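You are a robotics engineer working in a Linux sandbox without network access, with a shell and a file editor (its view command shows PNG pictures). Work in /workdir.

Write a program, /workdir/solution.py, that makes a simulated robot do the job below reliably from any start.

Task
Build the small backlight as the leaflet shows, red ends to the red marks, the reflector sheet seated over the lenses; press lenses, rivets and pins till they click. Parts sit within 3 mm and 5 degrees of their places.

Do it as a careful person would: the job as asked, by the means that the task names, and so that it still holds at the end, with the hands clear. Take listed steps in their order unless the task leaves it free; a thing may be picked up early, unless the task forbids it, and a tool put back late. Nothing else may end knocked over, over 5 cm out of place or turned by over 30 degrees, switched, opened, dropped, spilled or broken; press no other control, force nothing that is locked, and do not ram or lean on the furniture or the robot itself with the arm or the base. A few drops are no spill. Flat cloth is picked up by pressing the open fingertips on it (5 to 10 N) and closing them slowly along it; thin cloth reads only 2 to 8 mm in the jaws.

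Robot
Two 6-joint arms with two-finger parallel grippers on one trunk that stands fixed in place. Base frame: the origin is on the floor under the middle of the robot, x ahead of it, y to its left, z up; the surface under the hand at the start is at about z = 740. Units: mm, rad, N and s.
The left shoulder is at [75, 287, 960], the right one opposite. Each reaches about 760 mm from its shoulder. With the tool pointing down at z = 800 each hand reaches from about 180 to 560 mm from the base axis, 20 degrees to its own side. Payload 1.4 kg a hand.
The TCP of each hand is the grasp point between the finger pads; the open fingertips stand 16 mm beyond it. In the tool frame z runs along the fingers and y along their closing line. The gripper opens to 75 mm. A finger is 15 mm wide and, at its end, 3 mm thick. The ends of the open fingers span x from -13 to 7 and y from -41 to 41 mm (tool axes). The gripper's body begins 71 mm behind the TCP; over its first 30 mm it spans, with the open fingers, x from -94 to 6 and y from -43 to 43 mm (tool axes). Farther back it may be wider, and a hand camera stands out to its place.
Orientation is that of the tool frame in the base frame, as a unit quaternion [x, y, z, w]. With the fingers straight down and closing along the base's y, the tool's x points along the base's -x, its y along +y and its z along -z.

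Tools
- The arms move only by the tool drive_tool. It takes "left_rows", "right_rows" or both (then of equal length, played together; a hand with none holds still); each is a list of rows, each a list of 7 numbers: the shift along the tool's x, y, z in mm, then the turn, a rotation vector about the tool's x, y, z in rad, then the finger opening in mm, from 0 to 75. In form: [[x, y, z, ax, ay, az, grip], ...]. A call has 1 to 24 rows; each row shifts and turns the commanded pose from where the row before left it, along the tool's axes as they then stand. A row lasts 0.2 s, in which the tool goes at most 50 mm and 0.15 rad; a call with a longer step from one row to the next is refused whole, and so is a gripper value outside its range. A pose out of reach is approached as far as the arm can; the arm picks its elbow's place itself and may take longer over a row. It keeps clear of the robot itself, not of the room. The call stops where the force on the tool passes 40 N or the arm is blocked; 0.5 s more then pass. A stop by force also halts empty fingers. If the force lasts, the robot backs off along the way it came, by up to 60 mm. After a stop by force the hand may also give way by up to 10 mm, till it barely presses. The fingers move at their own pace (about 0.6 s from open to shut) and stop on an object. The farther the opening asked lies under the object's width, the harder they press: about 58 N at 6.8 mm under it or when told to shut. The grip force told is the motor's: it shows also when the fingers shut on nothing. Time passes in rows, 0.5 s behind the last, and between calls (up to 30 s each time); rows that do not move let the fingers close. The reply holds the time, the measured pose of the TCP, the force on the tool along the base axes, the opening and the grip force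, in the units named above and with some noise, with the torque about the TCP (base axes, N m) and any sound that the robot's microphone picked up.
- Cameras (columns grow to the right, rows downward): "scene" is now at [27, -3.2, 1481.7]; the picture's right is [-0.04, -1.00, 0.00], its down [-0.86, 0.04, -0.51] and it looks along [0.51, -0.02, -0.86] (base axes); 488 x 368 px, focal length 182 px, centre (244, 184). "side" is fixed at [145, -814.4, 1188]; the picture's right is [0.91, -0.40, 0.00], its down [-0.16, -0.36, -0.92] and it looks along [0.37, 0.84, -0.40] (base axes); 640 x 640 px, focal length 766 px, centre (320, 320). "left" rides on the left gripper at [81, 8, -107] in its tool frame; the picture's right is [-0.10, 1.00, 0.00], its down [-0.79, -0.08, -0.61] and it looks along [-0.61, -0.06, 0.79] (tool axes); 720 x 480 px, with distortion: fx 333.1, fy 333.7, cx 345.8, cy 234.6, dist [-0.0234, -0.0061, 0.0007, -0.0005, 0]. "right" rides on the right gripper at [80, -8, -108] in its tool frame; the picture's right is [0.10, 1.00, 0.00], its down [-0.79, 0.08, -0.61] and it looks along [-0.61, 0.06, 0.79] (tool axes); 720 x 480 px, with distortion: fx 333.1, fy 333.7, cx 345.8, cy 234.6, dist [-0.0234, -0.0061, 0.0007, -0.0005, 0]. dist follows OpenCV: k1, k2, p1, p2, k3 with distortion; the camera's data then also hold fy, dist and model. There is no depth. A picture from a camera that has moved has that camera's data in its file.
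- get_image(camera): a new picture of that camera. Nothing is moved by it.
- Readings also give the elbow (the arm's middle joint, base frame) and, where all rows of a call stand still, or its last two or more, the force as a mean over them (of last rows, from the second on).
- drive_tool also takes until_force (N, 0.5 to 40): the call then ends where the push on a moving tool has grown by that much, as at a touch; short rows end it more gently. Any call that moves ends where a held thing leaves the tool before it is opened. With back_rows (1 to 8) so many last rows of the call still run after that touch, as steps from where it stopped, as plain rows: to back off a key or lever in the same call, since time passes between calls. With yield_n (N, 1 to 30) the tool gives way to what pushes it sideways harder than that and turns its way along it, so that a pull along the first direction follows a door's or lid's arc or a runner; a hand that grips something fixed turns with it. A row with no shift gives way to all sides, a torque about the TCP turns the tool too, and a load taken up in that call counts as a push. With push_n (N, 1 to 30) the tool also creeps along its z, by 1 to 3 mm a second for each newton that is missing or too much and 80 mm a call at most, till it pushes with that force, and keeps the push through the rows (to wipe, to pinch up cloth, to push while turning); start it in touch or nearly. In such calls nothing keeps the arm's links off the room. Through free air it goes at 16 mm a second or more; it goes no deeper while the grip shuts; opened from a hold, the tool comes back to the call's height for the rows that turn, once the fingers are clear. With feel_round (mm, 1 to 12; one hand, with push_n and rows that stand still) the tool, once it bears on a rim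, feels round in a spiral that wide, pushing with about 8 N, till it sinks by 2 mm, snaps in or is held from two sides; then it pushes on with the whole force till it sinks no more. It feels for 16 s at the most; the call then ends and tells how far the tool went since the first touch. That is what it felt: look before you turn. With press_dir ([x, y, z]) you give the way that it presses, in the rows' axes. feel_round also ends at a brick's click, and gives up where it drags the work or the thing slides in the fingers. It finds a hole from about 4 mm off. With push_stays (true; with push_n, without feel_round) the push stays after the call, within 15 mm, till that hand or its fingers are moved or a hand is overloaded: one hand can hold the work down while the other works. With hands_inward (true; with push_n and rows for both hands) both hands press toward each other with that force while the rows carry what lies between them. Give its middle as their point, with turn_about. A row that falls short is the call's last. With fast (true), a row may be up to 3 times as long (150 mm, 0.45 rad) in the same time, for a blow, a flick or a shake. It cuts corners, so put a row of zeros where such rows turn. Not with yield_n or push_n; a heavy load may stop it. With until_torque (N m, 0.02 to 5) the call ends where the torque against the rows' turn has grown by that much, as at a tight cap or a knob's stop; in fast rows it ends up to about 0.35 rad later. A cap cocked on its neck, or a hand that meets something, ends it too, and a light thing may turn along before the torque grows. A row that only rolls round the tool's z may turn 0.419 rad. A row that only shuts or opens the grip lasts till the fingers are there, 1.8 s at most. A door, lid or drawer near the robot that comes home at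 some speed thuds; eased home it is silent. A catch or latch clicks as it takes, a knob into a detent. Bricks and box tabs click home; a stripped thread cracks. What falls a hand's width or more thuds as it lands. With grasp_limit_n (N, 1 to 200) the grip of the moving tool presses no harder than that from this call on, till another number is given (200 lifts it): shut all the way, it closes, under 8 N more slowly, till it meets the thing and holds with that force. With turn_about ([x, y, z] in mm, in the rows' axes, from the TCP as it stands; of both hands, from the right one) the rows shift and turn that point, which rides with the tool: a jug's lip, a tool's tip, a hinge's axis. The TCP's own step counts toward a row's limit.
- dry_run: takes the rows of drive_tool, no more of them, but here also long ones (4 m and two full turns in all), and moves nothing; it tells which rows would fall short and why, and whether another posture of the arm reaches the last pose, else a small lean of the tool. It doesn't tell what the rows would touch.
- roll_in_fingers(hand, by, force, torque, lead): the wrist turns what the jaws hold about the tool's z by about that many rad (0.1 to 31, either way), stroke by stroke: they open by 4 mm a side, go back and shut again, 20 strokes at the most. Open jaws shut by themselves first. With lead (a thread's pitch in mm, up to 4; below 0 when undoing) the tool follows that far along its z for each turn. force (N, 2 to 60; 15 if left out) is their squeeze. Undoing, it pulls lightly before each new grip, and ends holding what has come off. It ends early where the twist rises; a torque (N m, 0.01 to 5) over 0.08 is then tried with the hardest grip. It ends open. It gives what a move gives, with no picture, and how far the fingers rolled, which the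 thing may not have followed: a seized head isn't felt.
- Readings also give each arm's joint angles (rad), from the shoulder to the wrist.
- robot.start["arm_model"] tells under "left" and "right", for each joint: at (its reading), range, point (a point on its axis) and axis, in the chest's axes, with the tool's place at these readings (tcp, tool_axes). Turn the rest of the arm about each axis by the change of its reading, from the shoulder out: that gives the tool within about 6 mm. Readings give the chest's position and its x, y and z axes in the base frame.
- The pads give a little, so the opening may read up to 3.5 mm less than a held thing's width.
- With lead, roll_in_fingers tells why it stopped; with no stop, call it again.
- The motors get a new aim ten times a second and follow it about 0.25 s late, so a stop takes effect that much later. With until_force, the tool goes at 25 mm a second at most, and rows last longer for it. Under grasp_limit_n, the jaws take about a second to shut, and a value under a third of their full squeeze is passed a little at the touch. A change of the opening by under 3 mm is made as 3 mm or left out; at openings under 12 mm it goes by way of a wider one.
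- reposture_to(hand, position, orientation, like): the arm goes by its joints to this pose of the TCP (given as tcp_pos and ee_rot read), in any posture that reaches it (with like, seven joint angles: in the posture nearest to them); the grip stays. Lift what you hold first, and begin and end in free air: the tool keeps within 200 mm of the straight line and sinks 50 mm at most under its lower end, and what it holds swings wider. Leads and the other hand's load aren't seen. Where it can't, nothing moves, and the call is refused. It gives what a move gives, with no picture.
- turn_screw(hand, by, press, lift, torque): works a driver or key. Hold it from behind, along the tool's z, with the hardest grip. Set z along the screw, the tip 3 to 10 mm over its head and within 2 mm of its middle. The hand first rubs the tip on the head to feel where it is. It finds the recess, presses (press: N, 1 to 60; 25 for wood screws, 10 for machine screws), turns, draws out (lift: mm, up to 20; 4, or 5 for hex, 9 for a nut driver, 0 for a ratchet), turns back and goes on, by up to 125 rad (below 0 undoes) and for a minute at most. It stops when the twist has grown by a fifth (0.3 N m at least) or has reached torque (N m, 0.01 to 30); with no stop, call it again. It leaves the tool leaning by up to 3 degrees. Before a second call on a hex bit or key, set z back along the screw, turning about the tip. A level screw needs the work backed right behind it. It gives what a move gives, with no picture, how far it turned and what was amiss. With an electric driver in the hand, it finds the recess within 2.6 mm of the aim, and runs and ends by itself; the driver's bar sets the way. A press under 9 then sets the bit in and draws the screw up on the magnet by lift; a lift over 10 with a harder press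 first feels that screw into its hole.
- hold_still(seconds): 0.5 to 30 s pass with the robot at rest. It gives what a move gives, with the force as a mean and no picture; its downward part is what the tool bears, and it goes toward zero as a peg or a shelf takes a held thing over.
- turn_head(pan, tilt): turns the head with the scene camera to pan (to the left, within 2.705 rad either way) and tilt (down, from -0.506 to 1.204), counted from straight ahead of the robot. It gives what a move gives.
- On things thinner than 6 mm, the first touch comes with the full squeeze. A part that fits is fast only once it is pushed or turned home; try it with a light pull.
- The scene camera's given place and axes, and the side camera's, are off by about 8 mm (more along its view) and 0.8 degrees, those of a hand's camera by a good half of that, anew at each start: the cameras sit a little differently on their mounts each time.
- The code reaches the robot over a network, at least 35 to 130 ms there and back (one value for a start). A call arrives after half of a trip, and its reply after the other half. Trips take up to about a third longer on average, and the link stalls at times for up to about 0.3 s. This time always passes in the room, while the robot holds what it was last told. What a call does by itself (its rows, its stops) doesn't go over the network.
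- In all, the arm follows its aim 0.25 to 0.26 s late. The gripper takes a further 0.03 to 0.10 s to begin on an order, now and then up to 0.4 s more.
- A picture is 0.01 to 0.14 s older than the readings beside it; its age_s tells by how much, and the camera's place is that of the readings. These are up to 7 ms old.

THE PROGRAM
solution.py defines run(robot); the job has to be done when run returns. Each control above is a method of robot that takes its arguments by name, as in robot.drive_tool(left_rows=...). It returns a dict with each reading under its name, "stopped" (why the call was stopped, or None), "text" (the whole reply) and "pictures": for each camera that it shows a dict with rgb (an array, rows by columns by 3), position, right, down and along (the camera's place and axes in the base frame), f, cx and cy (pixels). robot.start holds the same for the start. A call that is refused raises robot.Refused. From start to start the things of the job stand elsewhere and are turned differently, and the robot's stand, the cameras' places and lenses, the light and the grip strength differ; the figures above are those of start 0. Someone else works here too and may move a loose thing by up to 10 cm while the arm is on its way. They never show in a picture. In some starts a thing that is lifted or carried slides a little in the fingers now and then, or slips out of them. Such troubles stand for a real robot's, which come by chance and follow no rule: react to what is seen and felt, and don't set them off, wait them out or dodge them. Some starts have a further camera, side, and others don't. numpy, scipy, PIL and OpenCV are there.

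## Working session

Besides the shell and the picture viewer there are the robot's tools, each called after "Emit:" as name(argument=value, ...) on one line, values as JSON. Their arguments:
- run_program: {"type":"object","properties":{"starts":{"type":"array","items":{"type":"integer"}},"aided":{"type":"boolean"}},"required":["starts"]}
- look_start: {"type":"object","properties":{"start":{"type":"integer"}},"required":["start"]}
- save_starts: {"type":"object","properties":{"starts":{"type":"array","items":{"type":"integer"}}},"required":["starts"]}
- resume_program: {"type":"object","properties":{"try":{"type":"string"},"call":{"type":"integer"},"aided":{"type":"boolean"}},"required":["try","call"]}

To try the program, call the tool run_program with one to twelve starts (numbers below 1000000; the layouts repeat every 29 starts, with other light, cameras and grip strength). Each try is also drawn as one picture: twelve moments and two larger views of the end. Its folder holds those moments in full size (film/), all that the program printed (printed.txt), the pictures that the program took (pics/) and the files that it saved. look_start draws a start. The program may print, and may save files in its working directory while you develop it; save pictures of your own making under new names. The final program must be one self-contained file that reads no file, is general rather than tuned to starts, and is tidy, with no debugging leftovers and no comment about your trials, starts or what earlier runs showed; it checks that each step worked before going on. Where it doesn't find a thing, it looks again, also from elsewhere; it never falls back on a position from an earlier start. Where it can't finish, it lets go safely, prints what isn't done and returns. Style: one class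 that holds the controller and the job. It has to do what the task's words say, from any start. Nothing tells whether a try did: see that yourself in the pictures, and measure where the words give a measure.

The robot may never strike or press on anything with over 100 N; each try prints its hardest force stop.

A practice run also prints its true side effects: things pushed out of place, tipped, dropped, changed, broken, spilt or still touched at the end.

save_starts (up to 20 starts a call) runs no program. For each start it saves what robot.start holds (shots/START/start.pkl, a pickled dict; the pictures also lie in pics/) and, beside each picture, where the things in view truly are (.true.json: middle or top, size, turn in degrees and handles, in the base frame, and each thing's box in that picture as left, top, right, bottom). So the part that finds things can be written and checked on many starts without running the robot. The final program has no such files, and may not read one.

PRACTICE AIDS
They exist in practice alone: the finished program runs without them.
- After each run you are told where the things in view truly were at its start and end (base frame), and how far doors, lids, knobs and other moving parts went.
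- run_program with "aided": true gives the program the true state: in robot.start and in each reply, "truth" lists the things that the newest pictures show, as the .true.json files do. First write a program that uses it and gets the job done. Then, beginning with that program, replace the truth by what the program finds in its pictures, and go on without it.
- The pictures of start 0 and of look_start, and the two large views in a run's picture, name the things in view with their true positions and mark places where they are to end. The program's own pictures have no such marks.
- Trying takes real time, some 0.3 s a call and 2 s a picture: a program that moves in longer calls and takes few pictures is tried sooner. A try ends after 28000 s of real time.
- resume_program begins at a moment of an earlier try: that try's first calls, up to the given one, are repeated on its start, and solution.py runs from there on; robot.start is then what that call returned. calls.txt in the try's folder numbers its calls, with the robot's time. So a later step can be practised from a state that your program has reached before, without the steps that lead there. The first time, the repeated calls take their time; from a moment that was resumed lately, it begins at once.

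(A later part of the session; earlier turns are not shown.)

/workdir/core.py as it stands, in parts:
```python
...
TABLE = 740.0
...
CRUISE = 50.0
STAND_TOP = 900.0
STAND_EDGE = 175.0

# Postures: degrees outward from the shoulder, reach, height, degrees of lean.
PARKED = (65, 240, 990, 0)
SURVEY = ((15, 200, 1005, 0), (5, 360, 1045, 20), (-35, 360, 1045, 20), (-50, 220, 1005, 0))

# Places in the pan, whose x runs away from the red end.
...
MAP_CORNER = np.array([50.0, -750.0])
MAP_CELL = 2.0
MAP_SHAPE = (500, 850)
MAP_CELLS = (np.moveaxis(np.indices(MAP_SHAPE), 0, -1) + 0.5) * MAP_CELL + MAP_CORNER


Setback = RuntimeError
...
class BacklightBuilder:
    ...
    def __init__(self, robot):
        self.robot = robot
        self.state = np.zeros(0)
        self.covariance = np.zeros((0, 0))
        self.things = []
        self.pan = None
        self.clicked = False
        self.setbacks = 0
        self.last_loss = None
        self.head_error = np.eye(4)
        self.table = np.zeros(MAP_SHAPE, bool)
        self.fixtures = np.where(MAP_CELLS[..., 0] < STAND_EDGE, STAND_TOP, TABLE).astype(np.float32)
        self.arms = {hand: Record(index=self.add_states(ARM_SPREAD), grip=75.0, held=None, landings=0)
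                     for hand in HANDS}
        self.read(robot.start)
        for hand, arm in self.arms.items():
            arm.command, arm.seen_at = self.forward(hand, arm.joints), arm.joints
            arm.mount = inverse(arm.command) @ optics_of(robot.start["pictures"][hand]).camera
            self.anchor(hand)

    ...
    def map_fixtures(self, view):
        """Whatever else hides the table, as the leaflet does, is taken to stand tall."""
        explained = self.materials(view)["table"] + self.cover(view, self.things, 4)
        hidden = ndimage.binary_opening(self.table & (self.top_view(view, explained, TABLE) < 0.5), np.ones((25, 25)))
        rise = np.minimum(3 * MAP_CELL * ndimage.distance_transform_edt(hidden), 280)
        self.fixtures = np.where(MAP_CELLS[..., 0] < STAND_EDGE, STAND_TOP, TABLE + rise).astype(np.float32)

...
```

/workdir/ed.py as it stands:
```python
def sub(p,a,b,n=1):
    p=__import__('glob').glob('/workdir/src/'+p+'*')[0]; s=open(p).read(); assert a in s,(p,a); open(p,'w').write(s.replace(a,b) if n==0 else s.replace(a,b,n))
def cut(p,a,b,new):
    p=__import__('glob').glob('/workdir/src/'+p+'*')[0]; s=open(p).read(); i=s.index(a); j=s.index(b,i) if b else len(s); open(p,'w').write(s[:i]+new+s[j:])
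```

```bash
cd /workdir && cat src/55_look.py src/60_job.py; cat devlib.py fake.py rp.py tmp/pl.py
```

```text
    # --------------------------------------------------------------- looking

    def track(self, view, thing, least=3):
        return self.track_outline(view, thing) if thing.kind in PROFILES else self.track_marks(view, thing, least)

    def is_landmark(self, view, thing):
        if thing.hand or (thing.seat and thing.kind != "strip") or not thing.examined:
            return False
        if thing.kind in MARKS:
            return True
        pixels = self.project(view, apply(self.pose_of(thing), self.body(thing.kind)))
        return self.sample(view.free, pixels).min() > 0.9 and np.ptp(pixels[:, 0]) > 15

    def look(self, hand, wanted=None, least=3):
        """Takes a picture and learns from the known things in it; notes on `wanted` whether it was seen."""
        view = self.photo(hand)
        for thing in self.things:
            if thing is not wanted and self.is_landmark(view, thing):
                self.track(view, thing)
        if wanted:
            wanted.seen = self.track(view, wanted, least)
        if wanted and not wanted.seen:
            covariance = self.covariance.copy()
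            self.loosen(wanted, 3 * ON_THE_LEVEL)
            wanted.seen = self.track(view, wanted, max(least, 4))
            self.covariance = self.covariance if wanted.seen else covariance
        return view

    def calibrate_camera(self, hand):
        view = optics_of(self.robot.start["pictures"][hand])
        view.hand, view.opening = hand, self.arms[hand].width
        for outward in (-30, 0, -15, None):
            if self.calibrate_mount([view]):
                return
            if outward is None:
                raise Setback(f"the {hand} camera does not see its fingers")
            self.make_room_for(hand)
            self.take_posture(hand, outward, 330, 900, -10)
            view = self.photo(hand)

    def inspect(self, thing, hands=HANDS):
        """Makes sure of a large thing by most of its marks; tells whether that worked."""
        marks = MARKS[thing.kind]
        least = 4 if thing.seat else {"pan": 6, "board": 7, "sheet": 12, "strip": 4}[thing.kind]
        for distance, twist, lean in ((250, 0, 15), (220, 40, 5), (300, -30, 15)):
            hand = self.aim_at(apply(self.pose_of(thing), marks[:, :3].mean(0)), distance, hands, twist, lean)
            self.look(hand, thing, least - (thing.examined or twist < 0))
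            if thing.seen:
                break
        thing.examined |= thing.seen
        return thing.seen

    def find_large(self, thing, view):
        """Finds a large thing anew, beginning with this overview."""
        for pan in (0.5, -0.2, None):
            others = [self.pose_of(other) for other in self.all_of(thing.kind) if other is not thing]
            covered = thing is self.pan and any(sheet.seat for sheet in self.all_of("sheet"))
            for pose in self.locate(view, "sheet" if covered else thing.kind):
                if all(length((pose - other)[:2, 3]) > 20 for other in others):
                    self.lay_down(thing, pose)
                    if self.inspect(thing):
                        return pose
            if pan is None:
                raise Setback(f"the {thing.kind} is not to be found")
            self.read(self.robot.turn_head(pan=pan, tilt=1.0))
            view = self.overview()

    def lay_down(self, thing, pose):
        """Notes that a large thing lies about there, on whatever is under it."""
        above = [other for other in self.things if other.kind in PROFILES or any(k is thing for k in self.chain(other))]
        points = apply(pose, self.body(thing.kind) * [0.8, 0.6, 1])
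        ground = self.on_map(self.height_map(without=above) - self.fixtures, points) + TABLE - points[:, 2]
        height = max(ground.max(), 0) * (thing.kind in HANDLING)
        self.put(thing, shift(z=0.7 * height) @ pose, np.array([20, 20, 0, 0, 0, 7]) + 0.6 * height * ANY_WAY)
        thing.examined, thing.seat = False, None

    def learn_arm(self, hand):
        """Looks at the nearest large things in several postures, which shows the filter the arm's errors."""
        things = sorted(self.all_of("pan", "board", "sheet"),
                        key=lambda thing: length(self.pose_of(thing)[:3, 3] - SHOULDER[hand]))
        for k, distance, twist, lean in ((0, 200, 50, 0), (0, 220, -50, 0), (0, 180, 0, 35), (1, 220, 0, 25)):
            self.aim_at(self.pose_of(things[k])[:3, 3], distance, [hand], twist, lean)
            self.look(hand)

    def lacking(self):
        return [kind for kind in PROFILES if len(self.all_of(kind)) < len(SEATS[kind])]

    def notice(self, view, anywhere=False):
        """Takes note of the round parts in a view that aren't known yet."""
        plain = ("board", "pan", "sheet") if anywhere else ("board",)
        allowed = 1 - self.cover(view, [thing for thing in self.things if thing.kind not in plain], 1)
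        heights = self.height_map(without=self.all_of(*PROFILES)) - self.fixtures + TABLE
        for pixel, black in self.blobs(view, allowed):
            foot = self.point_on(view, pixel, heights, 11)
            sight = view.camera[:3, 3] - foot
            if length(sight) < 600 and sight[2] > 0.4 * length(sight) and self.is_vacant(foot):
                found = self.best_posture([view], ["rivet"] if black else ["pin"] + ["lens"] * ("lens" in self.lacking()),
                                          foot)
                if found.merit > 0.62 - 0.15 * anywhere:
                    self.add_thing(found.kind, found.pose, 3 * ON_THE_LEVEL)

    def is_vacant(self, point):
        return all(length((self.middle_of(part) - point)[:2]) > 15 for part in self.all_of(*PROFILES))

    def middle_of(self, part):
        return apply(self.pose_of(part), MIDDLE[part.kind] * UP)

    def search(self, kinds, near=None):
        """Looks over the table till all parts of these kinds are known, each round closer than the last."""
        near = SHOULDER["right"][:2] if near is None else near
        for distance, twist, apart in ((380, 0, 260), (280, 30, 170)):
            reach = np.min([length(MAP_CELLS - SHOULDER[hand][:2]) for hand in HANDS], 0)
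            points = MAP_CELLS[ndimage.minimum_filter(self.table, 80) & (reach < 660)]
            while len(points) and set(kinds) & set(self.lacking()):
                point = points[length(points - near).argmin()]
                points = points[length(points - point) > apart]
                self.notice(self.look(self.aim_at(np.r_[point, TABLE], distance, twist=twist, lean=10)),
                            anywhere=self.setbacks > 0)

    def examine(self, part):
        """Looks at a round part from two sides to learn how it stands or lies; forgets it if it isn't there."""
        middle = self.middle_of(part)
        part.examined = False
        hand = self.aim_at(middle, 200, twist=-40)
        views = [self.look(hand), self.look(self.aim_at(middle, 200, [hand], twist=40))]
        heights = self.height_map(without=self.all_of(*PROFILES)) - self.fixtures + TABLE
        foot = np.r_[middle[:2], self.on_map(heights, middle)]
        found = self.best_posture(views, [part.kind], foot)
        uneven = self.on_map(ndimage.maximum_filter(heights, 5), foot) > TABLE
        self.put(part, found.pose, np.array([4, 4, 5 * uneven, 0, 0, 3]))
        for view in views[::-1]:
            self.turn_to(view)
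            part.examined |= found.merit > 0.4 and self.track_outline(view, part)
        if not part.examined:
            self.forget(part)
        for view in views:
            self.notice(view)
        if not part.examined:
            raise Setback(f"a {part.kind} is not where it was")

    def survey(self):
        """Finds all things of the job."""
        for hand in HANDS:
            self.calibrate_camera(hand)
            self.arms[hand].grip = 20.0
        view = self.overview()
        for kind in ("pan", "sheet", "board"):
            self.add_thing(kind, (self.locate(view, kind) + [np.eye(4)])[0], ANY_WAY)
        self.pan, sheet, board = self.things
        self.map_fixtures(view)
        rough = self.find_large(self.pan, view)
        self.head_error = shift(*(self.pose_of(self.pan) - rough)[:2, 3])
        view.camera = self.head_error @ view.camera
        self.find_large(sheet, view)
        self.learn_arm("left")
        self.find_large(board, view)
        self.map_fixtures(view)
        for kind, places in (("strip", STRIP_RESTS), ("lens", LENS_POSTS)):
            for place in places:
                self.add_thing(kind, shift(*place), 0.3 * ON_THE_LEVEL, board).examined = True
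        self.learn_arm("right")
        self.search(PROFILES)

    # -------------------------------------------------------------- handling

    def approach(self, hand, target, tool, above):
        """Comes to hover over the pose that `tool()` gives, and makes sure that the target is there."""
        self.hover(hand, tool(), above)
        view = self.look(hand, target)
        if target is None or target.seen:
            return view
        if target.kind in PROFILES or not self.inspect(target, [hand]):
            target.examined = False
            raise Setback(f"the {target.kind} is not where it was")
        self.hover(hand, tool(), above)
        return self.look(hand)

    def pick(self, carry):
        hand, part = carry.hand, carry.part
        arm, way = self.arms[hand], HANDLING[part.kind]
        pinch = part.kind == "sheet"

        def tool(back=0.0):
            return self.pose_of(part) @ carry.grasp @ shift(z=-back * pinch)

        arm.grip = way.around
        self.approach(hand, part, lambda: tool(30), 15 if pinch else 35)
        self.go(hand, shift(z=2.5 * (not pinch)) @ tool(20))
        self.look(hand, part)
        self.go(hand, tool(), (1, 1, 0.5 if way.low < 1 or not self.is_upright(part) else 1), 6)
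        self.set_grip(hand, 0, way.squeeze)
        if abs(arm.width - way.width) > 2.5:
            self.set_grip(hand, way.around)
            part.examined = False
            raise Setback(f"the {part.kind} did not come into the jaws")
        off = inverse(self.tool_pose(hand)) @ tool()
        x, _, z = apply(off, FINGERTIPS)
        in_hand = shift(x, 0, z) @ turn(y=turn_of(off)[1]) @ shift(*-FINGERTIPS) @ inverse(carry.grasp)
        self.put(part, in_hand, 0.2 * IN_THE_JAWS, hand=hand)
        arm.held, part.badly_held, part.seat = part, False, None
        self.rise(hand, 40)

    def check_load(self, view):
        """Sees whether the part has slid in the fingers, and fails if it is gone."""
        arm = self.arms[view.hand]
        part = arm.held
        if abs(arm.width - HANDLING[part.kind].width) > 2.5:
            raise Setback(f"the {part.kind} has slipped")
        if part.kind != "lens":
            self.loosen(part, 1.5 * IN_THE_JAWS)
            self.track(view, part, 2)

    def deliver(self, carry):
        hand, part, stop = carry.hand, carry.part, carry.stop
        way = HANDLING[part.kind]

        def tool(height, aside=(0, 0)):
            return shift(*aside, height) @ self.pose_of(stop.parent) @ carry.end @ inverse(self.local_pose(part))

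        above = way.above if stop.seat else stop.drop + 3
        self.check_load(self.approach(hand, self.pan if stop.seat else None, lambda: tool(above), 30))
        self.go(hand, tool(above + 2))
        self.check_load(self.look(hand))
        if stop.seat and part.kind in PROFILES:
            self.press_home(hand, tool, above)
        else:
            self.go(hand, tool(above), (0.7, 0.7, 3), 3 * bool(stop.seat))
            self.go(hand, tool(stop.drop + 0.5))
            self.move(hand, tool(stop.drop - 2))
        self.let_go(hand, carry.end, stop.parent)
        part.seat = stop.seat
        if stop.seat and part.kind in MARKS:
            self.check_seat(part)

    def press_home(self, hand, tool, above):
        """Presses the held part in till it clicks. After a miss it tries where the hole most likely still is."""
        arm = self.arms[hand]
        offsets = np.moveaxis(np.mgrid[-20:21, -20:21], 0, -1) / 4
        across = offsets @ tool(0)[:2, 1]
        belief = np.exp(-0.5 * (length(offsets) / 1.3) ** 2 - 0.5 * (across / 0.9) ** 2)
        self.clicked = False
        for attempt in range(7):
            aim = offsets.reshape(-1, 2)[ndimage.gaussian_filter(belief, 2.5).argmax()]
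            self.go(hand, tool(above, aim), (0.5, 0.5, 2), 3)
            if attempt % 2:
                self.loosen(self.pan, 0.5 * ON_THE_LEVEL)
                self.check_load(self.look(hand))
            unloaded, height = arm.force[2], above - 4
            self.go(hand, tool(height, aim), (0.5, 0.5, 3), 3)
            landed = (apply(self.tool_pose(hand), FINGERTIPS) - apply(tool(0), FINGERTIPS))[:2]
            while not self.clicked and arm.force[2] - unloaded < HARDEST_PRESS and height > -40:
                height -= np.clip((HARDEST_PRESS - 2 - arm.force[2] + unloaded) / 2.2, 3.5, 8)
                self.move(hand, tool(height, aim))
            if self.clicked:
                self.move(hand, tool(0, aim), still=0)
                self.loosen(self.pan, 0.3 * ON_THE_LEVEL)
                return
            belief *= 1 - 0.85 * np.exp(-0.5 * (length(offsets - landed) / 0.8) ** 2)
        arm.held.badly_held = True
        raise Setback(f"the {arm.held.kind} did not click")

    def let_go(self, hand, pose, parent):
        arm = self.arms[hand]
        part = arm.held
        self.set_grip(hand, HANDLING[part.kind].loose)
        arm.held = None
        self.put(part, pose, ON_THE_LEVEL, parent)
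        if part.kind == "sheet":
            self.go(hand, self.tool_pose(hand) @ shift(z=-30))
        self.rise(hand, 35)

    def check_seat(self, part):
        """Measures whether a strip or the sheet lies flat in its seat."""
        self.loosen(part, np.array([2, 2, 3, 3 * (part.kind == "sheet"), 3, 2]))
        seen = self.inspect(part)
        corners = self.body(part.kind)
        off = np.abs(apply(self.local_pose(part), corners) - apply(part.rest, corners)).max(0)
        if not seen or np.any(off > (2.5, 2.5, 3)):
            part.seat, part.examined = None, seen
            raise Setback(f"the {part.kind} is not in its seat")
        self.put(part, part.rest, 0.5 * ON_THE_LEVEL, self.pan)

    def withdraw(self):
        """Gets the hands clear after a setback, and notes what they have lost."""
        for hand, arm in self.arms.items():
            part = arm.held
            lost = "left the tool" in str(self.reading["stopped"])
            if apply(self.tool_pose(hand), FINGERTIPS)[2] < TABLE + CRUISE:
                self.rise(hand, 35)
            if part:
                self.drive(hand, [], still=3)
            if part and (lost or abs(arm.width - HANDLING[part.kind].width) > 2.5):
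                arm.held, part.examined = None, False
                self.last_loss = self.pose_of(part)[:2, 3]
                self.put(part, shift(*self.last_loss, TABLE), ON_THE_LEVEL)
                self.set_grip(hand, 20)
                if part.kind in PROFILES:
                    self.forget(part)

    def take_stock(self):
        """Finds again the large things that are not where they were."""
        view = self.overview()
        for thing in self.all_of(*MARKS):
            if thing.hand or thing.seat:
                continue
            moved = all(length((pose - self.pose_of(thing))[:2, 3]) > 25 for pose in self.locate(view, thing.kind))
            if (moved or not thing.examined) and not (thing.examined and self.inspect(thing)):
                self.find_large(thing, view)

    # --------------------------------------------------------------- the job

    def free_seats(self, kind):
        return [seat for seat in SEATS[kind] if all(part.seat != seat for part in self.all_of(kind))]

    def next_pair(self, kind):
        """The free seat that is the hardest to reach, and the part that is best brought there."""
        seat = max(self.free_seats(kind), key=lambda seat: min(
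            length(apply(self.pose_of(self.pan), seat) - SHOULDER[hand]) for hand in HANDS))
        loose = [part for part in self.all_of(kind) if not part.seat]
        if not loose:
            raise Setback(f"a {kind} is not to be found")
        return seat, min(loose, key=lambda part: (not part.hand, part.failures // 2, self.plan(part, seat, False).cost))

    def fit_one(self, kind):
        """Brings one part of a kind to its seat."""
        if kind in self.lacking() and not any(arm.held for arm in self.arms.values()):
            self.search([kind], self.last_loss)
        seat, part = self.next_pair(kind)
        part.failures += 1
        for _ in range(5):
            if not part.hand and not part.examined and kind in PROFILES:
                self.examine(part)
            carry = self.plan(part, seat)
            if np.isinf(carry.cost):
                raise Setback(f"no hand can bring a {kind} to its place")
            if not part.hand:
                self.pick(carry)
            self.deliver(carry)
            if part.seat:
                return
        raise Setback(f"a {kind} does not get to its place")

    def build(self):
        self.survey()
        upset = False
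        for kind in HANDLING:
            while self.free_seats(kind):
                try:
                    if upset:
                        self.withdraw()
                        self.take_stock()
                    self.fit_one(kind)
                    upset = False
                except (Setback, self.robot.Refused) as setback:
                    print("Setback:", setback)
                    upset, self.setbacks = True, self.setbacks + 1
                    if self.setbacks > MOST_SETBACKS:
                        raise
        self.make_room_for(None)
import zlib, pickle, time, traceback, copy
np.set_printoptions(precision=2,suppress=True,linewidth=200)
class Spy:
    def __init__(s,robot):
        s.r=robot; s.start=robot.start; s.Refused=robot.Refused; s.log=[('start',None,robot.start,None)]; s.b=None; s.f=open('dev.txt','w'); s.t0=time.time()
    def say(s,*a): print(f'[{len(s.log)-1}]',*a,file=s.f,flush=True)
    def __getattr__(s,name):
        def call(**k):
            o=getattr(s.r,name)(**k)
            st=None
            if name=='get_image' and s.b is not None: st=zlib.compress(pickle.dumps({a:v for a,v in s.b.__dict__.items() if a not in('robot','views') and not callable(v)}),1)
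            oo=dict(o); oo['pictures']={c:{**p,'rgb':cv2.imencode('.png',p['rgb'])[1]} for c,p in o.get('pictures',{}).items()}
            s.log.append((name,k,oo,st)); return o
        return call
    def save(s):
        s.say('real',round(time.time()-s.t0)); pickle.dump(s.log,open('log.pkl','wb'))
def restore(r,run,i):
    L=pickle.load(open(f'/workdir/runs/{run}/log.pkl','rb'))
    while L[i][3] is None: i-=1
    b=r.b=BacklightBuilder.__new__(BacklightBuilder); b.__dict__.update(pickle.loads(zlib.decompress(L[i][3]) if L[i][3][0]==120 else L[i][3])); b.covariance=b.covariance.astype(float); b.robot=r; b.reading=r.hold_still(seconds=.5)
    for h in HANDS: b.arms[h].command=b.forward(h,b.joints(h)); b.arms[h].landings=0
    return b
"""kinematic stand-in robot (no physics, stale pictures) to catch plain errors"""
import pickle,json,sys,os,numpy as np
import solution as S
class Fake:
    Refused=ValueError
    def __init__(s,k):
        s.start=pickle.load(open(f'/workdir/shots/{k}/start.pkl','rb')); s.rd={a:b for a,b in s.start.items() if a!='pictures'}; s.rd.update(stopped=None,text='')
        s.start['truth']=pickle.load(open(f'/workdir/runs/006_start{k}/log.pkl','rb'))[0][2]['truth']
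        b=S.BacklightBuilder(s); s.c={h:b.arms[h].command for h in S.HANDS}
    def drive_tool(s,**k):
        for h in S.HANDS:
            for r in k.get(h+'_rows',[]):
                s.c[h]=s.c[h]@S.shift(*r[:3])@S.turn(*r[3:6]); q=S.BacklightBuilder.backward(h,s.c[h])
                s.rd={**s.rd,h+'_joint angles':np.insert(q*S.JOINT_SIGN[h]+S.JOINT_ZERO,2,0),h+'_tcp_pos':s.c[h][:3,3],h+'_width':r[6]}
        return s.rd
    def get_image(s,camera): return {'pictures':{camera:{**s.start['pictures'][camera],'rgb':np.zeros((480,720,3),'u1')}},'truth':[]}
os.makedirs('/workdir/tmp/fake',exist_ok=True); os.chdir('/workdir/tmp/fake'); S.run(Fake(int(sys.argv[1])))
"""offline replay helpers"""
import zlib, pickle, numpy as np, cv2, importlib, subprocess, sys, glob
subprocess.run('cat /workdir/src/*.py > /workdir/core.py',shell=True)
from core import *
from mont import mont
np.set_printoptions(precision=2,suppress=True,linewidth=200)
def save(name,im): cv2.imwrite('/workdir/tmp/'+name+'.png',np.clip(im,0,255).astype('u1')[...,::-1] if im.ndim==3 else np.clip(im,0,255).astype('u1'))
def dec(o):
    o=dict(o); o['pictures']={c:{**p,'rgb':cv2.imdecode(p['rgb'],1) if p['rgb'].ndim<3 else p['rgb']} for c,p in o.get('pictures',{}).items()}; return o
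class Rep:
    """photo(i) gives the view of log entry i"""
    def __init__(s,run):
        s.L=pickle.load(open(glob.glob(f'/workdir/runs/{run}')[0]+'/log.pkl','rb')); s.start=s.L[0][2]; s.b=BacklightBuilder(s)
        s.pics=[i for i,e in enumerate(s.L) if e[0]=='get_image' and e[1]['camera'] in HANDS]
    def get_image(s,camera): return dec(s.L[s.i][2])
    def rd(s,i):
        while 'left_tcp_pos' not in s.L[i][2]: i-=1
        return s.L[i][2]
    def photo(s,i,state=False):
        s.i=i
        if state: s.b.__dict__.update(pickle.loads(zlib.decompress(s.L[i][3]) if s.L[i][3][0]==120 else s.L[i][3])); s.b.covariance=s.b.covariance.astype(float)
        s.b.read(s.rd(i)); v=s.b.photo(s.L[i][1]['camera']); v.i=i; return v
def truth_of(R):
    T={}
    for e in R.L:
        for t in e[2].get('truth') or []:
            k=(*t['centre'],t['yaw'])
            if k not in T.setdefault(t['name'].split()[-1],[]): T[t['name'].split()[-1]].append(k)
    return T
def tru(R,i,k):
    return [(t["centre"],t["yaw"],t["tilt"],t["foot_top_z"]) for t in R.L[i][2].get("truth",[]) if k in t["name"]]
def seed(R,spread=15):
    b=R.b; T=truth_of(R); o=Record()
    x,y,z,a=T['pan'][0]; o.pan=b.add_thing('pan',shift(x,y,TABLE)@turn(z=a*DEG),spread*ON_THE_LEVEL)
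    x,y,z,a=T['sheet'][0]; o.sheet=b.add_thing('sheet',shift(x,y,TABLE)@turn(z=a*DEG),spread*ON_THE_LEVEL)
    x,y,z,a=max(T['strip'],key=lambda t:t[1]); o.board=b.add_thing('board',shift(x,y,TABLE)@turn(z=a*DEG)@shift(y=-82),spread*ON_THE_LEVEL)
    o.strips=[b.add_thing('strip',shift(*p),ON_THE_LEVEL,o.board) for p in STRIP_RESTS]
    return o,T
def commands(R):
    b=R.b; c={}; out=[]; b.reading=R.start
    for h in HANDS: c[h]=b.forward(h,b.joints(h))
    q0={h:b.joints(h) for h in HANDS}
    for i,e in enumerate(R.L):
        if e[0]!='drive_tool': continue
        b.reading=e[2]
        for h in HANDS:
            if h+'_rows' not in e[1]: continue
            c0=b.backward(h,c[h])
            for r in e[1][h+'_rows']: c[h]=c[h]@shift(*r[:3])@turn(*r[3:6])
            q=b.joints(h); out.append(Record(i=i,h=h,q=q,q0=q0[h],c=b.backward(h,c[h]),c0=c0,n=len(e[1][h+'_rows']),rd=e[2])); q0[h]=q
            if e[2]['stopped']: c[h]=b.forward(h,q)
    return out
def spy_absorb(b):
    rec=[]
    def absorb(view,thing,points,pixels,*a):
        l=BacklightBuilder.absorb(b,view,thing,points,pixels,*a); rec.append((thing,np.array(points),np.array(pixels),l)); return l
    b.absorb=absorb; return rec
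def overlay(b,v,rec):
    im=v.rgb.astype('u1').copy()
    for t in b.things:
        if t.kind in MARKS:
            P=b.pose_of(t)
            for p in b.project(v,apply(P,MARKS[t.kind][:,:3])): cv2.circle(im,tuple((p*16).astype(int)),16,(255,0,0),-1,cv2.LINE_AA,4)
    for t,pts,px,l in rec:
        for p,e in zip(px,l): cv2.circle(im,tuple(p.round().astype(int)),9,(0,255,255)); cv2.putText(im,f'{e:.1f}',tuple(p.astype(int)+9),0,.4,(0,255,255))
    return im
import sys,time,json,glob; sys.path.insert(0,'/workdir')
from rp import *
def layout(k):
    T={}
    for f in glob.glob(f'/workdir/shots/{k}/pics/*.true.json'):
        for t in json.load(open(f))['things']: T.setdefault(t['name'].split()[-1],set()).add((*t['centre'],t['yaw']))
    b=BacklightBuilder(Record(start=pickle.load(open(f'/workdir/shots/{k}/start.pkl','rb'))))
    (x,y,z,a),=T['pan']; b.pan=b.add_thing('pan',shift(x,y,TABLE)@turn(z=a*DEG),ANY_WAY)
    (x,y,z,a),=T['sheet']; b.add_thing('sheet',shift(x,y,TABLE)@turn(z=a*DEG),ANY_WAY)
    x,y,z,a=max(T['strip'],key=lambda t:t[1]); board=b.add_thing('board',shift(x,y,TABLE)@turn(z=a*DEG)@shift(y=-82),ANY_WAY)
    b.table=(MAP_CELLS[...,0]>x-205)&(MAP_CELLS[...,1]>y-335)&(MAP_CELLS[...,1]<y+830)
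    for kind,P in (('strip',STRIP_RESTS),('lens',LENS_POSTS)):
        for p in P: b.add_thing(kind,shift(*p),ANY_WAY,board)
    for x,y,z,a in T['rivet']: b.add_thing('rivet',shift(x,y,max(z-9,TABLE)),ANY_WAY)
    return b
if __name__=='__main__':
  for k in map(int,sys.argv[1:]):
    b=layout(k); t0=time.time(); s=f'{k}:'
    for kind in list(HANDLING)[:4]:
        s+=' |'
        while b.free_seats(kind):
            seat,part=b.next_pair(kind); s+=' '
            for _ in range(4):
                c=b.plan(part,seat); s+=f'{c.hand[0]}{c.cost:.0f}/{np.degrees(np.arccos(-c.grasp[2,2])):.0f}'+'>'*(not c.stop.seat)
                b.put(part,c.end,ANY_WAY,c.stop.parent); part.seat=c.stop.seat
                if part.seat: break
    print(s,round(time.time()-t0),flush=True)
```

```bash
cd /workdir && cat > tmp/e.py <<'E'
import sys; sys.path.insert(0,'/workdir')
from ed import *
sub('00','STAND_TOP = 900.0\nSTAND_EDGE = 175.0\n','')
sub('00','SURVEY = ((15, 200, 1005, 0), (5, 360, 1045, 20), (-35, 360, 1045, 20), (-50, 220, 1005, 0))\n','')
sub('00','+ 0.5) * MAP_CELL + MAP_CORNER\n','+ 0.5) * MAP_CELL + MAP_CORNER\nTABLE_AND_STAND = np.where(np.all(np.abs(MAP_CELLS) < (170, 425), -1), 900, TABLE).astype(np.float32)\n')
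sub('00','np.where(MAP_CELLS[..., 0] < STAND_EDGE, STAND_TOP, TABLE).astype(np.float32)','TABLE_AND_STAND')
sub('50','np.where(MAP_CELLS[..., 0] < STAND_EDGE, STAND_TOP, TABLE + rise).astype(np.float32)','np.maximum(TABLE_AND_STAND, TABLE + rise).astype(np.float32)')
E
python3 tmp/e.py && (python3 tmp/pl.py $(seq 0 14) > tmp/a.txt & sleep 2; python3 tmp/pl.py $(seq 15 28) > tmp/b.txt; wait; cat tmp/a.txt tmp/b.txt); cat tmp/layouts.txt | cut -c1-260
```

```text
0: | l2/35 l4/40 | r1/28 l1/32 r0/16 l1/36 l2/40 r1/24 l2/40 l2/44 | l4/51 | l1/40 r8/44>l0/16 r1/16 r14/55>l0/4 5
1: | l1/10 l1/15 | l0/16 l0/16 l0/20 l0/20 l0/20 l0/24 l1/24 l1/28 | l7/52 | l0/24 l1/32 r1/28 l2/36 2
2: | r2/35 r1/25 | r0/20 r1/28 l2/40 l2/44 r0/12 r0/20 r1/28 l3/52 | l8/52 | r1/28 r3/48 r3/44 r14/55>l0/4 3
3: | l3/40 l5/50 | r1/32 l1/36 l2/40 r0/20 l2/44 r1/28 r2/40 l3/48 | l4/51 | l1/28 l3/48 r1/28 r4/44 2
4: | l2/35 l4/35 | l1/28 l1/32 l1/36 l2/40 r1/24 r1/36 l2/44 l3/48 | l5/52 | l0/20 l0/16 r1/28 r16/62>l0/12 3
5: | l1/5 l1/15 | l0/12 l0/16 l0/20 l0/20 r0/20 l0/20 l1/24 l1/28 | l6/52 | l1/36 l2/40 r1/24 r5/48 2
6: | l2/35 l4/40 | l1/32 l1/36 l2/40 l2/40 r0/20 r1/32 l2/44 l3/48 | l8/52 | l0/20 l7/48 r1/24 r4/44 2
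7: | l2/15 l2/20 | l0/20 l0/20 l0/20 l0/24 l0/24 l1/28 l1/28 l1/36 | l5/51 | l0/20 l1/32 l2/44 r16/62>l0/16 3
8: | l1/15 l2/20 | l0/16 l0/20 l0/24 l0/24 r1/24 l1/24 l1/28 l2/36 | l5/52 | l1/24 l1/32 r1/28 r6/8>l0/8 3
9: | l1/15 l2/25 | l0/20 l0/20 r0/16 l1/24 l1/28 r1/20 l1/28 l2/32 | l5/52 | r1/32 l4/48 r0/16 r2/36 2
10: | l1/10 l2/15 | l0/16 l0/16 l0/16 l0/16 l0/20 l0/20 l0/24 l1/28 | l16/51>l4/51 | l0/16 l0/16 l2/40 l9/52 2
11: | l1/15 l1/20 | l0/20 l0/16 l0/20 l0/20 l0/20 l1/24 r1/28 l1/24 | l14/57>l3/52 | l2/44 l7/52 r1/28 r14/55>l0/12 4
12: | l1/15 l2/20 | l0/16 l0/20 l0/24 l0/24 l1/24 l1/28 l1/32 l1/36 | l6/51 | l0/16 l1/36 r1/28 l3/44 2
13: | r3/40 r2/35 | r1/28 l1/36 l2/40 l2/44 r0/20 r1/28 r2/40 l3/48 | l6/52 | l0/16 l0/16 l1/28 r4/44 2
14: | r8/5>l6/5 r8/5>l6/0 | l2/40 l2/44 r1/36 r2/44 r1/24 r2/36 r0/16 r2/28 | l4/52 | l0/20 l2/44 r0/20 r2/36 3
15: | l2/30 l3/45 | r1/24 l1/28 l1/32 r0/16 l1/36 r1/24 r2/32 l2/40 | l6/52 | r1/32 r6/8>l0/16 r3/44 r7/52 3
16: | l4/40 r9/5>l7/20 | r0/20 r1/28 l1/40 r0/12 l2/44 r0/16 r1/24 r2/36 | l16/52>l5/51 | r1/28 l1/24 r1/28 r9/56 4
17: | l1/25 l2/35 | l1/28 l1/28 l1/32 l1/36 r1/28 r1/36 r0/16 r1/24 | l13/52>l4/52 | l0/16 l7/52 r0/20 r1/36 2
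18: | l2/35 l4/40 | r1/28 l1/32 l1/36 r0/16 l2/40 r1/24 l2/40 l2/44 | l6/51 | l0/20 r9/48>l0/16 r0/20 r2/36 3
19: | l1/5 l2/5 | l0/8 l0/8 l0/12 l0/12 l0/12 l0/12 l0/16 l1/20 | l5/52 | l0/16 l0/16 r1/28 r8/52 2
20: | l4/40 r9/10>l7/20 | r0/20 r1/24 r0/12 l2/40 l2/44 r0/16 r1/24 r2/36 | l9/52 | l0/20 r2/44 r0/8 r2/36 3
21: | l2/15 l2/20 | l0/20 l0/20 l0/20 l0/24 l0/24 l1/28 l1/28 l1/36 | l5/51 | l0/20 l0/20 l2/40 r15/58>l0/8 3
22: | l3/45 l4/50 | l1/36 l1/40 r1/24 l2/44 l2/44 r1/32 r2/44 l3/48 | l6/52 | l1/28 l0/20 r1/24 r5/48 2
23: | l1/5 l1/5 | l0/8 l0/8 l0/12 l0/12 l0/12 l0/16 l0/16 l1/20 | l16/51>l5/52 | l0/12 l1/24 r1/28 r8/44>l0/4 4
24: | l1/5 l1/15 | l0/12 l0/16 l0/16 l0/20 l0/20 l1/20 l1/24 l1/28 | l5/52 | l0/8 l1/28 r1/24 l2/28 2
25: | l2/35 l4/40 | r0/24 l1/32 l1/36 l2/40 r0/16 r1/24 l2/40 l2/44 | l5/52 | l0/20 r7/24>l0/16 r2/36 r15/58>l0/8 4
26: | r3/45 r1/30 | r0/20 r1/32 l2/40 l2/44 r0/16 r1/24 r2/36 l3/52 | l5/52 | l0/24 r7/48 r0/16 r9/48 3
27: | l9/5 r12/0>l9/10 | l1/28 l1/28 r1/20 l1/32 r0/12 r1/20 r0/4 r1/12 | l3/52 | l0/16 r2/40 r0/8 r1/36 3
28: | l1/15 l2/20 | l0/16 l0/20 l0/24 l0/24 l1/24 l1/28 l1/28 l1/36 | l6/52 | l0/16 l0/12 r1/32 l3/44 2
0 ['scene', 'right', 'left', 'side'] [-0.1, 0.2, 960.0]
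     clip-on lens [([310, -230, 765], -90), ([436, -280, 765], -90), 8]
     push rivet [([641, 73, 749], -132), ([682, -120, 749], 154), ([341, -365, 749], 163), ([756, -175, 749], -159)]
     short backlight strip [([455, -123, 765], 0), ([455, -173, 765], 0)]
     small backlight pan [([487, 126, 759], -87)]
     small reflector sheet [([473, 517, 753], 159)]
1 ['scene', 'right', 'left', 'side'] [0.2, 0.0, 960.1]
     clip-on lens [([302, -103, 765], -90), ([428, -153, 765], -90), 8]
     push rivet [([650, 83, 749], -95), ([616, -313, 749], 56), ([607, 245, 749], -161), ([640, 146, 749], 34)]
     short backlight strip [([447, 4, 765], 0), ([447, -46, 765], 0)]
     small backlight pan [([468, 233, 759], -89)]
     small reflector sheet [([466, 597, 753], -170)]
2 ['scene', 'right', 'left', 'side'] [-0.0, -0.0, 960.1]
     clip-on lens [([320, -283, 765], -91), ([446, -335, 765], -91), 8]
     push rivet [([721, -308, 749], -89), ([674, -403, 749], 33), ([762, -208, 749], 161), ([625, -414, 747], 17)]
     short backlight strip [([466, -178, 765], -1), ([466, -228, 765], -1)]
     small backlight pan [([488, 88, 759], 77)]
     small reflector sheet [([436, 425, 753], 180)]
3 ['scene', 'right', 'left', 'side'] [-0.1, -0.1, 960.0]
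     clip-on lens [([360, -230, 765], -90), ([486, -280, 765], -90), 8]
     push rivet [([630, -363, 749], -46), ([354, -14, 749], -8), ([705, -311, 749], -113), ([724, 181, 749], 165)]
     short backlight strip [([505, -123, 765], 0), ([505, -173, 765], 0)]
     small backlight pan [([522, 128, 759], -91)]
     small reflector sheet [([504, 531, 753], 128)]
4 ['scene', 'right', 'left', 'side'] [-0.1, -0.0, 960.0]
     clip-on lens [([370, -187, 765], -89), ([497, -235, 765], -89), 8]
     push rivet [([352, -8, 749], 53), ([464, -296, 749], -23), ([767, -123, 749], -1), ([432, -30, 749], -83)]
     short backlight strip [([514, -78, 765], 1), ([515, -128, 765], 1)]
     small backlight pan [([500, 187, 759], -90)]
     small reflector sheet [([508, 552, 753], -4)]
5 ['scene', 'right', 'left', 'side'] [-0.1, -0.0, 960.0]
     clip-on lens [([260, -130, 765], -90), ([386, -180, 765], -90), 8]
     push rivet [([471, -316, 749], -41), ([534, -245, 749], -17), ([632, 3, 749], 136), ([306, -254, 749], 78)]
     short backlight strip [([405, -23, 765], 0), ([405, -73, 765], 0)]
     small backlight pan [([433, 212, 759], -94)]
     small reflector sheet [([446, 579, 753], 3)]
6 ['scene', 'right', 'left', 'side'] [0.1, -0.1, 960.2]
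     clip-on lens [([310, -230, 765], -90), ([436, -280, 765], -90), 8]
     push rivet [([425, -62, 749], 3), ([481, -279, 752], -92), ([701, -360, 749], -60), ([631, -73, 749], -76)]
     short backlight strip [([455, -123, 765], 0), ([455, -173, 765], 0)]
     small backlight pan [([481, 178, 759], -94)]
     small reflector sheet [([517, 552, 753], 24)]
7 ['scene', 'right', 'left', 'side'] [0.2, -0.2, 959.9]
     clip-on lens [([360, -80, 765], -90), ([486, -130, 765], -90), 8]
     push rivet [([456, -219, 749], -152), ([762, -115, 749], 11), ([661, 274, 749], -129), ([532, 73, 749], 114)]
     short backlight strip [([505, 27, 765], 0), ([505, -23, 765], 0)]
     small backlight pan [([523, 289, 759], -89)]
     small reflector sheet [([506, 698, 753], -67)]
8 ['scene', 'right', 'left', 'side'] [-0.0, 0.2, 959.9]
     clip-on lens [([310, -130, 765], -90), ([436, -180, 765], -90), 8]
     push rivet [([496, -290, 749], 36), ([575, -235, 749], 108), ([583, 121, 749], 87), ([646, 176, 749], 122)]
     short backlight strip [([455, -23, 765], 0), ([455, -73, 765], 0)]
     small backlight pan [([442, 243, 759], -87)]
     small reflector sheet [([470, 602, 753], -4)]
9 ['scene', 'right', 'left', 'side'] [0.1, -0.1, 960.0]
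     clip-on lens [([260, -180, 765], -90), ([386, -230, 765], -90), 8]
     push rivet [([635, -111, 749], -166), ([419, -301, 749], -59), ([616, -72, 749], 76), ([470, -364, 749], 9)]
     short backlight strip [([405, -73, 765], 0), ([405, -123, 765], 0)]
     small backlight pan [([416, 176, 759], -82)]
     small reflector sheet [([423, 571, 753], 151)]
10 ['scene', 'right', 'left', 'side'] [0.0, -0.1, 960.2]
     clip-on lens [([310, -80, 765], -90), ([436, -130, 765], -90), 8]
     push rivet [([282, 132, 749], 93), ([542, -203, 749], -134), ([334, 133, 749], -172), ([673, 129, 749], -52)]
     short backlight strip [([455, 27, 765], 0), ([455, -23, 765], 0)]
     small backlight pan [([506, 272, 759], -91)]
     small reflector sheet [([565, 639, 753], -157)]
11 ['scene', 'right', 'left', 'side'] [-0.2, 0.0, 960.1]
     clip-on lens [([307, -106, 765], -94), ([430, -164, 765], -94), 8]
     push rivet [([610, -257, 749], -108), ([751, -142, 749], 175), ([405, -247, 749], -150), ([666, -53, 749], -86)]
     short backlight strip [([459, -9, 765], -4), ([456, -59, 765], -4)]
     small backlight pan [([462, 231, 759], 6)]
     small reflector sheet [([544, 622, 753], 19)]
12 ['scene', 'right', 'left', 'side'] [-0.1, -0.1, 960.1]
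     clip-on lens [([310, -130, 765], -90), ([436, -180, 765], -90), 8]
     push rivet [([327, 112, 749], 20), ([325, -260, 749], -3), ([670, 54, 749], 63), ([454, -242, 749], -167)]
     short backlight strip [([455, -23, 765], 0), ([455, -73, 765], 0)]
     small backlight pan [([492, 213, 759], -92)]
     small reflector sheet [([402, 609, 753], -85)]
13 ['scene', 'right', 'left', 'side'] [-0.1, -0.1, 959.9]
     clip-on lens [([360, -230, 765], -90), ([486, -280, 765], -90), 8]
     push rivet [([437, -30, 749], -35), ([604, 81, 749], 172), ([646, -63, 749], -88), ([394, -33, 749], -103)]
     short backlight strip [([505, -123, 765], 0), ([505, -173, 765], 0)]
     small backlight pan [([442, 201, 759], 90)]
     small reflector sheet [([495, 532, 753], -1)]
14 ['scene', 'right', 'left', 'side'] [-0.0, -0.0, 959.9]
     clip-on lens [([310, -280, 765], -90), ([436, -330, 765], -90), 8]
     push rivet [([322, -406, 749], 139), ([284, -53, 749], 55), ([565, -405, 749], -112), ([588, -71, 749], -134)]
     short backlight strip [([455, -173, 765], 0), ([455, -223, 765], 0)]
     small backlight pan [([473, 145, 759], -180)]
     small reflector sheet [([595, 455, 753], 25)]
15 ['scene', 'right', 'left', 'side'] [-0.1, 0.1, 960.1]
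     clip-on lens [([301, -209, 765], -94), ([423, -267, 765], -94), 8]
     push rivet [([551, -382, 749], 91), ([714, -242, 749], -145), ([481, -397, 749], -136), ([762, -329, 749], 77)]
     short backlight strip [([453, -112, 765], -4), ([449, -162, 765], -4)]
     small backlight pan [([484, 127, 759], -90)]
     small reflector sheet [([466, 533, 753], 32)]
16 ['scene', 'right', 'left', 'side'] [-0.1, -0.0, 960.0]
     clip-on lens [([291, -284, 765], -90), ([417, -334, 765], -90), 8]
     push rivet [([762, -349, 749], 98), ([632, -416, 749], -136), ([607, -289, 752], -116), ([395, -134, 749], 104)]
     short backlight strip [([436, -177, 765], 0), ([436, -227, 765], 0)]
     small backlight pan [([473, 83, 759], -89)]
     small reflector sheet [([553, 408, 753], 7)]
17 ['scene', 'right', 'left', 'side'] [-0.0, -0.1, 960.0]
     clip-on lens [([284, -216, 765], -90), ([410, -265, 765], -90), 8]
     push rivet [([315, -352, 749], -11), ([659, -257, 749], -51), ([293, -1, 749], 80), ([543, -346, 749], -57)]
     short backlight strip [([428, -108, 765], 0), ([428, -158, 765], 0)]
     small backlight pan [([457, 170, 759], 12)]
     small reflector sheet [([470, 468, 753], -10)]
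18 ['scene', 'right', 'left', 'side'] [0.1, 0.0, 959.9]
     clip-on lens [([310, -230, 765], -90), ([436, -280, 765], -90), 8]
     push rivet [([401, -384, 749], 16), ([466, -334, 749], -109), ([731, -179, 749], 65), ([337, -72, 749], -178)]
     short backlight strip [([455, -123, 765], 0), ([455, -173, 765], 0)]
     small backlight pan [([480, 147, 759], -88)]
     small reflector sheet [([465, 480, 753], 2)]
19 ['scene', 'right', 'left', 'side'] [0.0, -0.0, 960.0]
     clip-on lens [([265, -70, 765], -90), ([391, -120, 765], -90), 8]
     push rivet [([729, -167, 749], 125), ([553, 274, 749], 155), ([549, 209, 749], 53), ([594, -184, 749], -11)]
     short backlight strip [([410, 37, 765], 0), ([410, -13, 765], 0)]
     small backlight pan [([385, 279, 759], 99)]
     small reflector sheet [([390, 624, 753], -1)]
20 ['scene', 'right', 'left', 'side'] [0.1, -0.1, 960.0]
     clip-on lens [([310, -280, 765], -90), ([436, -330, 765], -90), 8]
     push rivet [([359, -398, 749], 45), ([671, -407, 749], -70), ([280, -41, 749], 163), ([542, -447, 749], 101)]
     short backlight strip [([455, -173, 765], 0), ([455, -223, 765], 0)]
     small backlight pan [([451, 104, 759], -88)]
     small reflector sheet [([536, 466, 753], -165)]
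21 ['scene', 'right', 'left', 'side'] [-0.0, -0.0, 959.9]
     clip-on lens [([360, -80, 765], -90), ([486, -130, 765], -90), 8]
     push rivet [([754, -107, 749], 164), ([328, -54, 749], 179), ([377, 117, 749], 156), ([468, -185, 749], -153)]
     short backlight strip [([505, 27, 765], 0), ([505, -23, 765], 0)]
     small backlight pan [([530, 282, 759], -90)]
     small reflector sheet [([480, 682, 753], -106)]
22 ['scene', 'right', 'left', 'side'] [-0.0, -0.1, 960.0]
     clip-on lens [([360, -230, 765], -90), ([486, -280, 765], -90), 8]
     push rivet [([351, 18, 749], -30), ([315, -172, 749], 100), ([471, -428, 749], 49), ([715, -166, 747], -131)]
     short backlight strip [([505, -123, 765], 0), ([505, -173, 765], 0)]
     small backlight pan [([522, 158, 759], -84)]
     small reflector sheet [([580, 540, 753], 20)]
23 ['scene', 'right', 'left', 'side'] [-0.1, -0.1, 960.2]
     clip-on lens [([260, -80, 765], -90), ([386, -130, 765], -90), 8]
     push rivet [([610, -161, 749], 133), ([220, -69, 749], -84), ([665, -67, 749], 41), ([606, 248, 749], -101)]
     short backlight strip [([405, 27, 765], 0), ([405, -23, 765], 0)]
     small backlight pan [([383, 290, 759], -80)]
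     small reflector sheet [([419, 686, 753], -90)]
24 ['scene', 'right', 'left', 'side'] [-0.1, -0.1, 960.0]
     clip-on lens [([260, -130, 765], -90), ([386, -180, 765], -90), 8]
     push rivet [([274, 71, 749], 36), ([570, -253, 749], -104), ([325, -232, 749], -98), ([573, 41, 749], -38)]
     short backlight strip [([405, -23, 765], 0), ([405, -73, 765], 0)]
     small backlight pan [([417, 236, 759], -87)]
     small reflector sheet [([445, 640, 753], -17)]
25 ['scene', 'right', 'left', 'side'] [0.1, -0.0, 960.2]
     clip-on lens [([310, -230, 765], -90), ([436, -280, 765], -90), 8]
     push rivet [([772, -183, 749], -41), ([677, -257, 749], 91), ([620, -337, 749], 51), ([432, -78, 749], 48)]
     short backlight strip [([455, -123, 765], 0), ([455, -173, 765], 0)]
     small backlight pan [([463, 146, 759], -96)]
     small reflector sheet [([455, 531, 753], -31)]
26 ['scene', 'right', 'left', 'side'] [0.1, -0.1, 959.9]
     clip-on lens [([308, -287, 765], -90), ([434, -338, 765], -90), 8]
     push rivet [([377, -452, 749], 157), ([293, -30, 749], 4), ([752, -277, 749], 48), ([690, -252, 749], 96)]
     short backlight strip [([454, -181, 765], 0), ([453, -231, 765], 0)]
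     small backlight pan [([493, 115, 759], 79)]
     small reflector sheet [([518, 521, 753], 12)]
27 ['scene', 'right', 'left', 'side'] [0.0, -0.1, 959.8]
     clip-on lens [([260, -230, 765], -90), ([386, -280, 765], -90), 8]
     push rivet [([663, -371, 749], 124), ([416, -45, 749], 97), ([426, -375, 749], 171), ([668, -279, 749], -165)]
     short backlight strip [([405, -123, 765], 0), ([405, -173, 765], 0)]
     small backlight pan [([404, 116, 759], -176)]
     small reflector sheet [([432, 434, 753], 23)]
28 ['scene', 'right', 'left', 'side'] [0.0, -0.0, 960.1]
     clip-on lens [([310, -130, 765], -90), ([436, -180, 765], -90), 8]
     push rivet [([321, 146, 749], 170), ([564, -249, 747], -125), ([356, -294, 749], -57), ([324, 77, 749], 144)]
     short backlight strip [([455, -23, 765], 0), ([455, -73, 765], 0)]
     small backlight pan [([477, 230, 759], -90)]
     small reflector sheet [([488, 633, 753], 21)]
29 ['scene', 'right', 'left', 'side'] [-0.1, 0.2, 960.2]
     clip-on lens [([310, -230, 765], -90), ([436, -280, 765], -90), 8]
     push rivet [([641, 73, 749], -132), ([682, -120, 749], 154), ([341, -365, 749], 163), ([756, -175, 749], -159)]
     short backlight strip [([455, -123, 765], 0), ([455, -173, 765], 0)]
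     small backlight pan [([487, 126, 759], -87)]
     small reflector sheet [([473, 517, 753], 159)]
30 ['scene', 'right', 'left', 'side'] [0.0, -0.0, 960.1]
     clip-on lens [([302, -103, 765], -90), ([428, -153, 765], -90), 8]
     push rivet [([650, 83, 749], -95), ([616, -313, 749], 56), ([607, 245, 749], -161), ([640, 146, 749], 34)]
     short backlight strip [([447, 4, 765], 0), ([447, -46, 765], 0)]
     small backlight pan [([468, 233, 759], -89)]
     small reflector sheet [([466, 597, 753], -170)]
31 ['scene', 'right', 'left', 'side'] [0.0, -0.1, 959.9]
     clip-on lens [([320, -283, 765], -91), ([446, -335, 765], -91), 8]
     push rivet [([721, -308, 749], -89), ([674, -403, 749], 33), ([762, -208, 749], 161), ([625, -414, 747], 17)]
     short backlight strip [([466, -178, 765], -1), ([466, -228, 765], -1)]
     small backlight pan [([488, 88, 759], 77)]
     small reflector sheet [([436, 425, 753], 180)]
58 ['scene', 'right', 'left', 'side'] [-0.0, -0.1, 959.8]
     clip-on lens [([310, -230, 765], -90), ([436, -280, 765], -90), 8]
     push rivet [([641, 73, 749], -132), ([682, -120, 749], 154), ([341, -365, 749], 163), ([756, -175, 749], -159)]
     short backlight strip [([455, -123, 765], 0), ([455, -173, 765], 0)]
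     small backlight pan [([487, 126, 759], -87)]
     small reflector sheet [([473, 517, 753], 159)]
```

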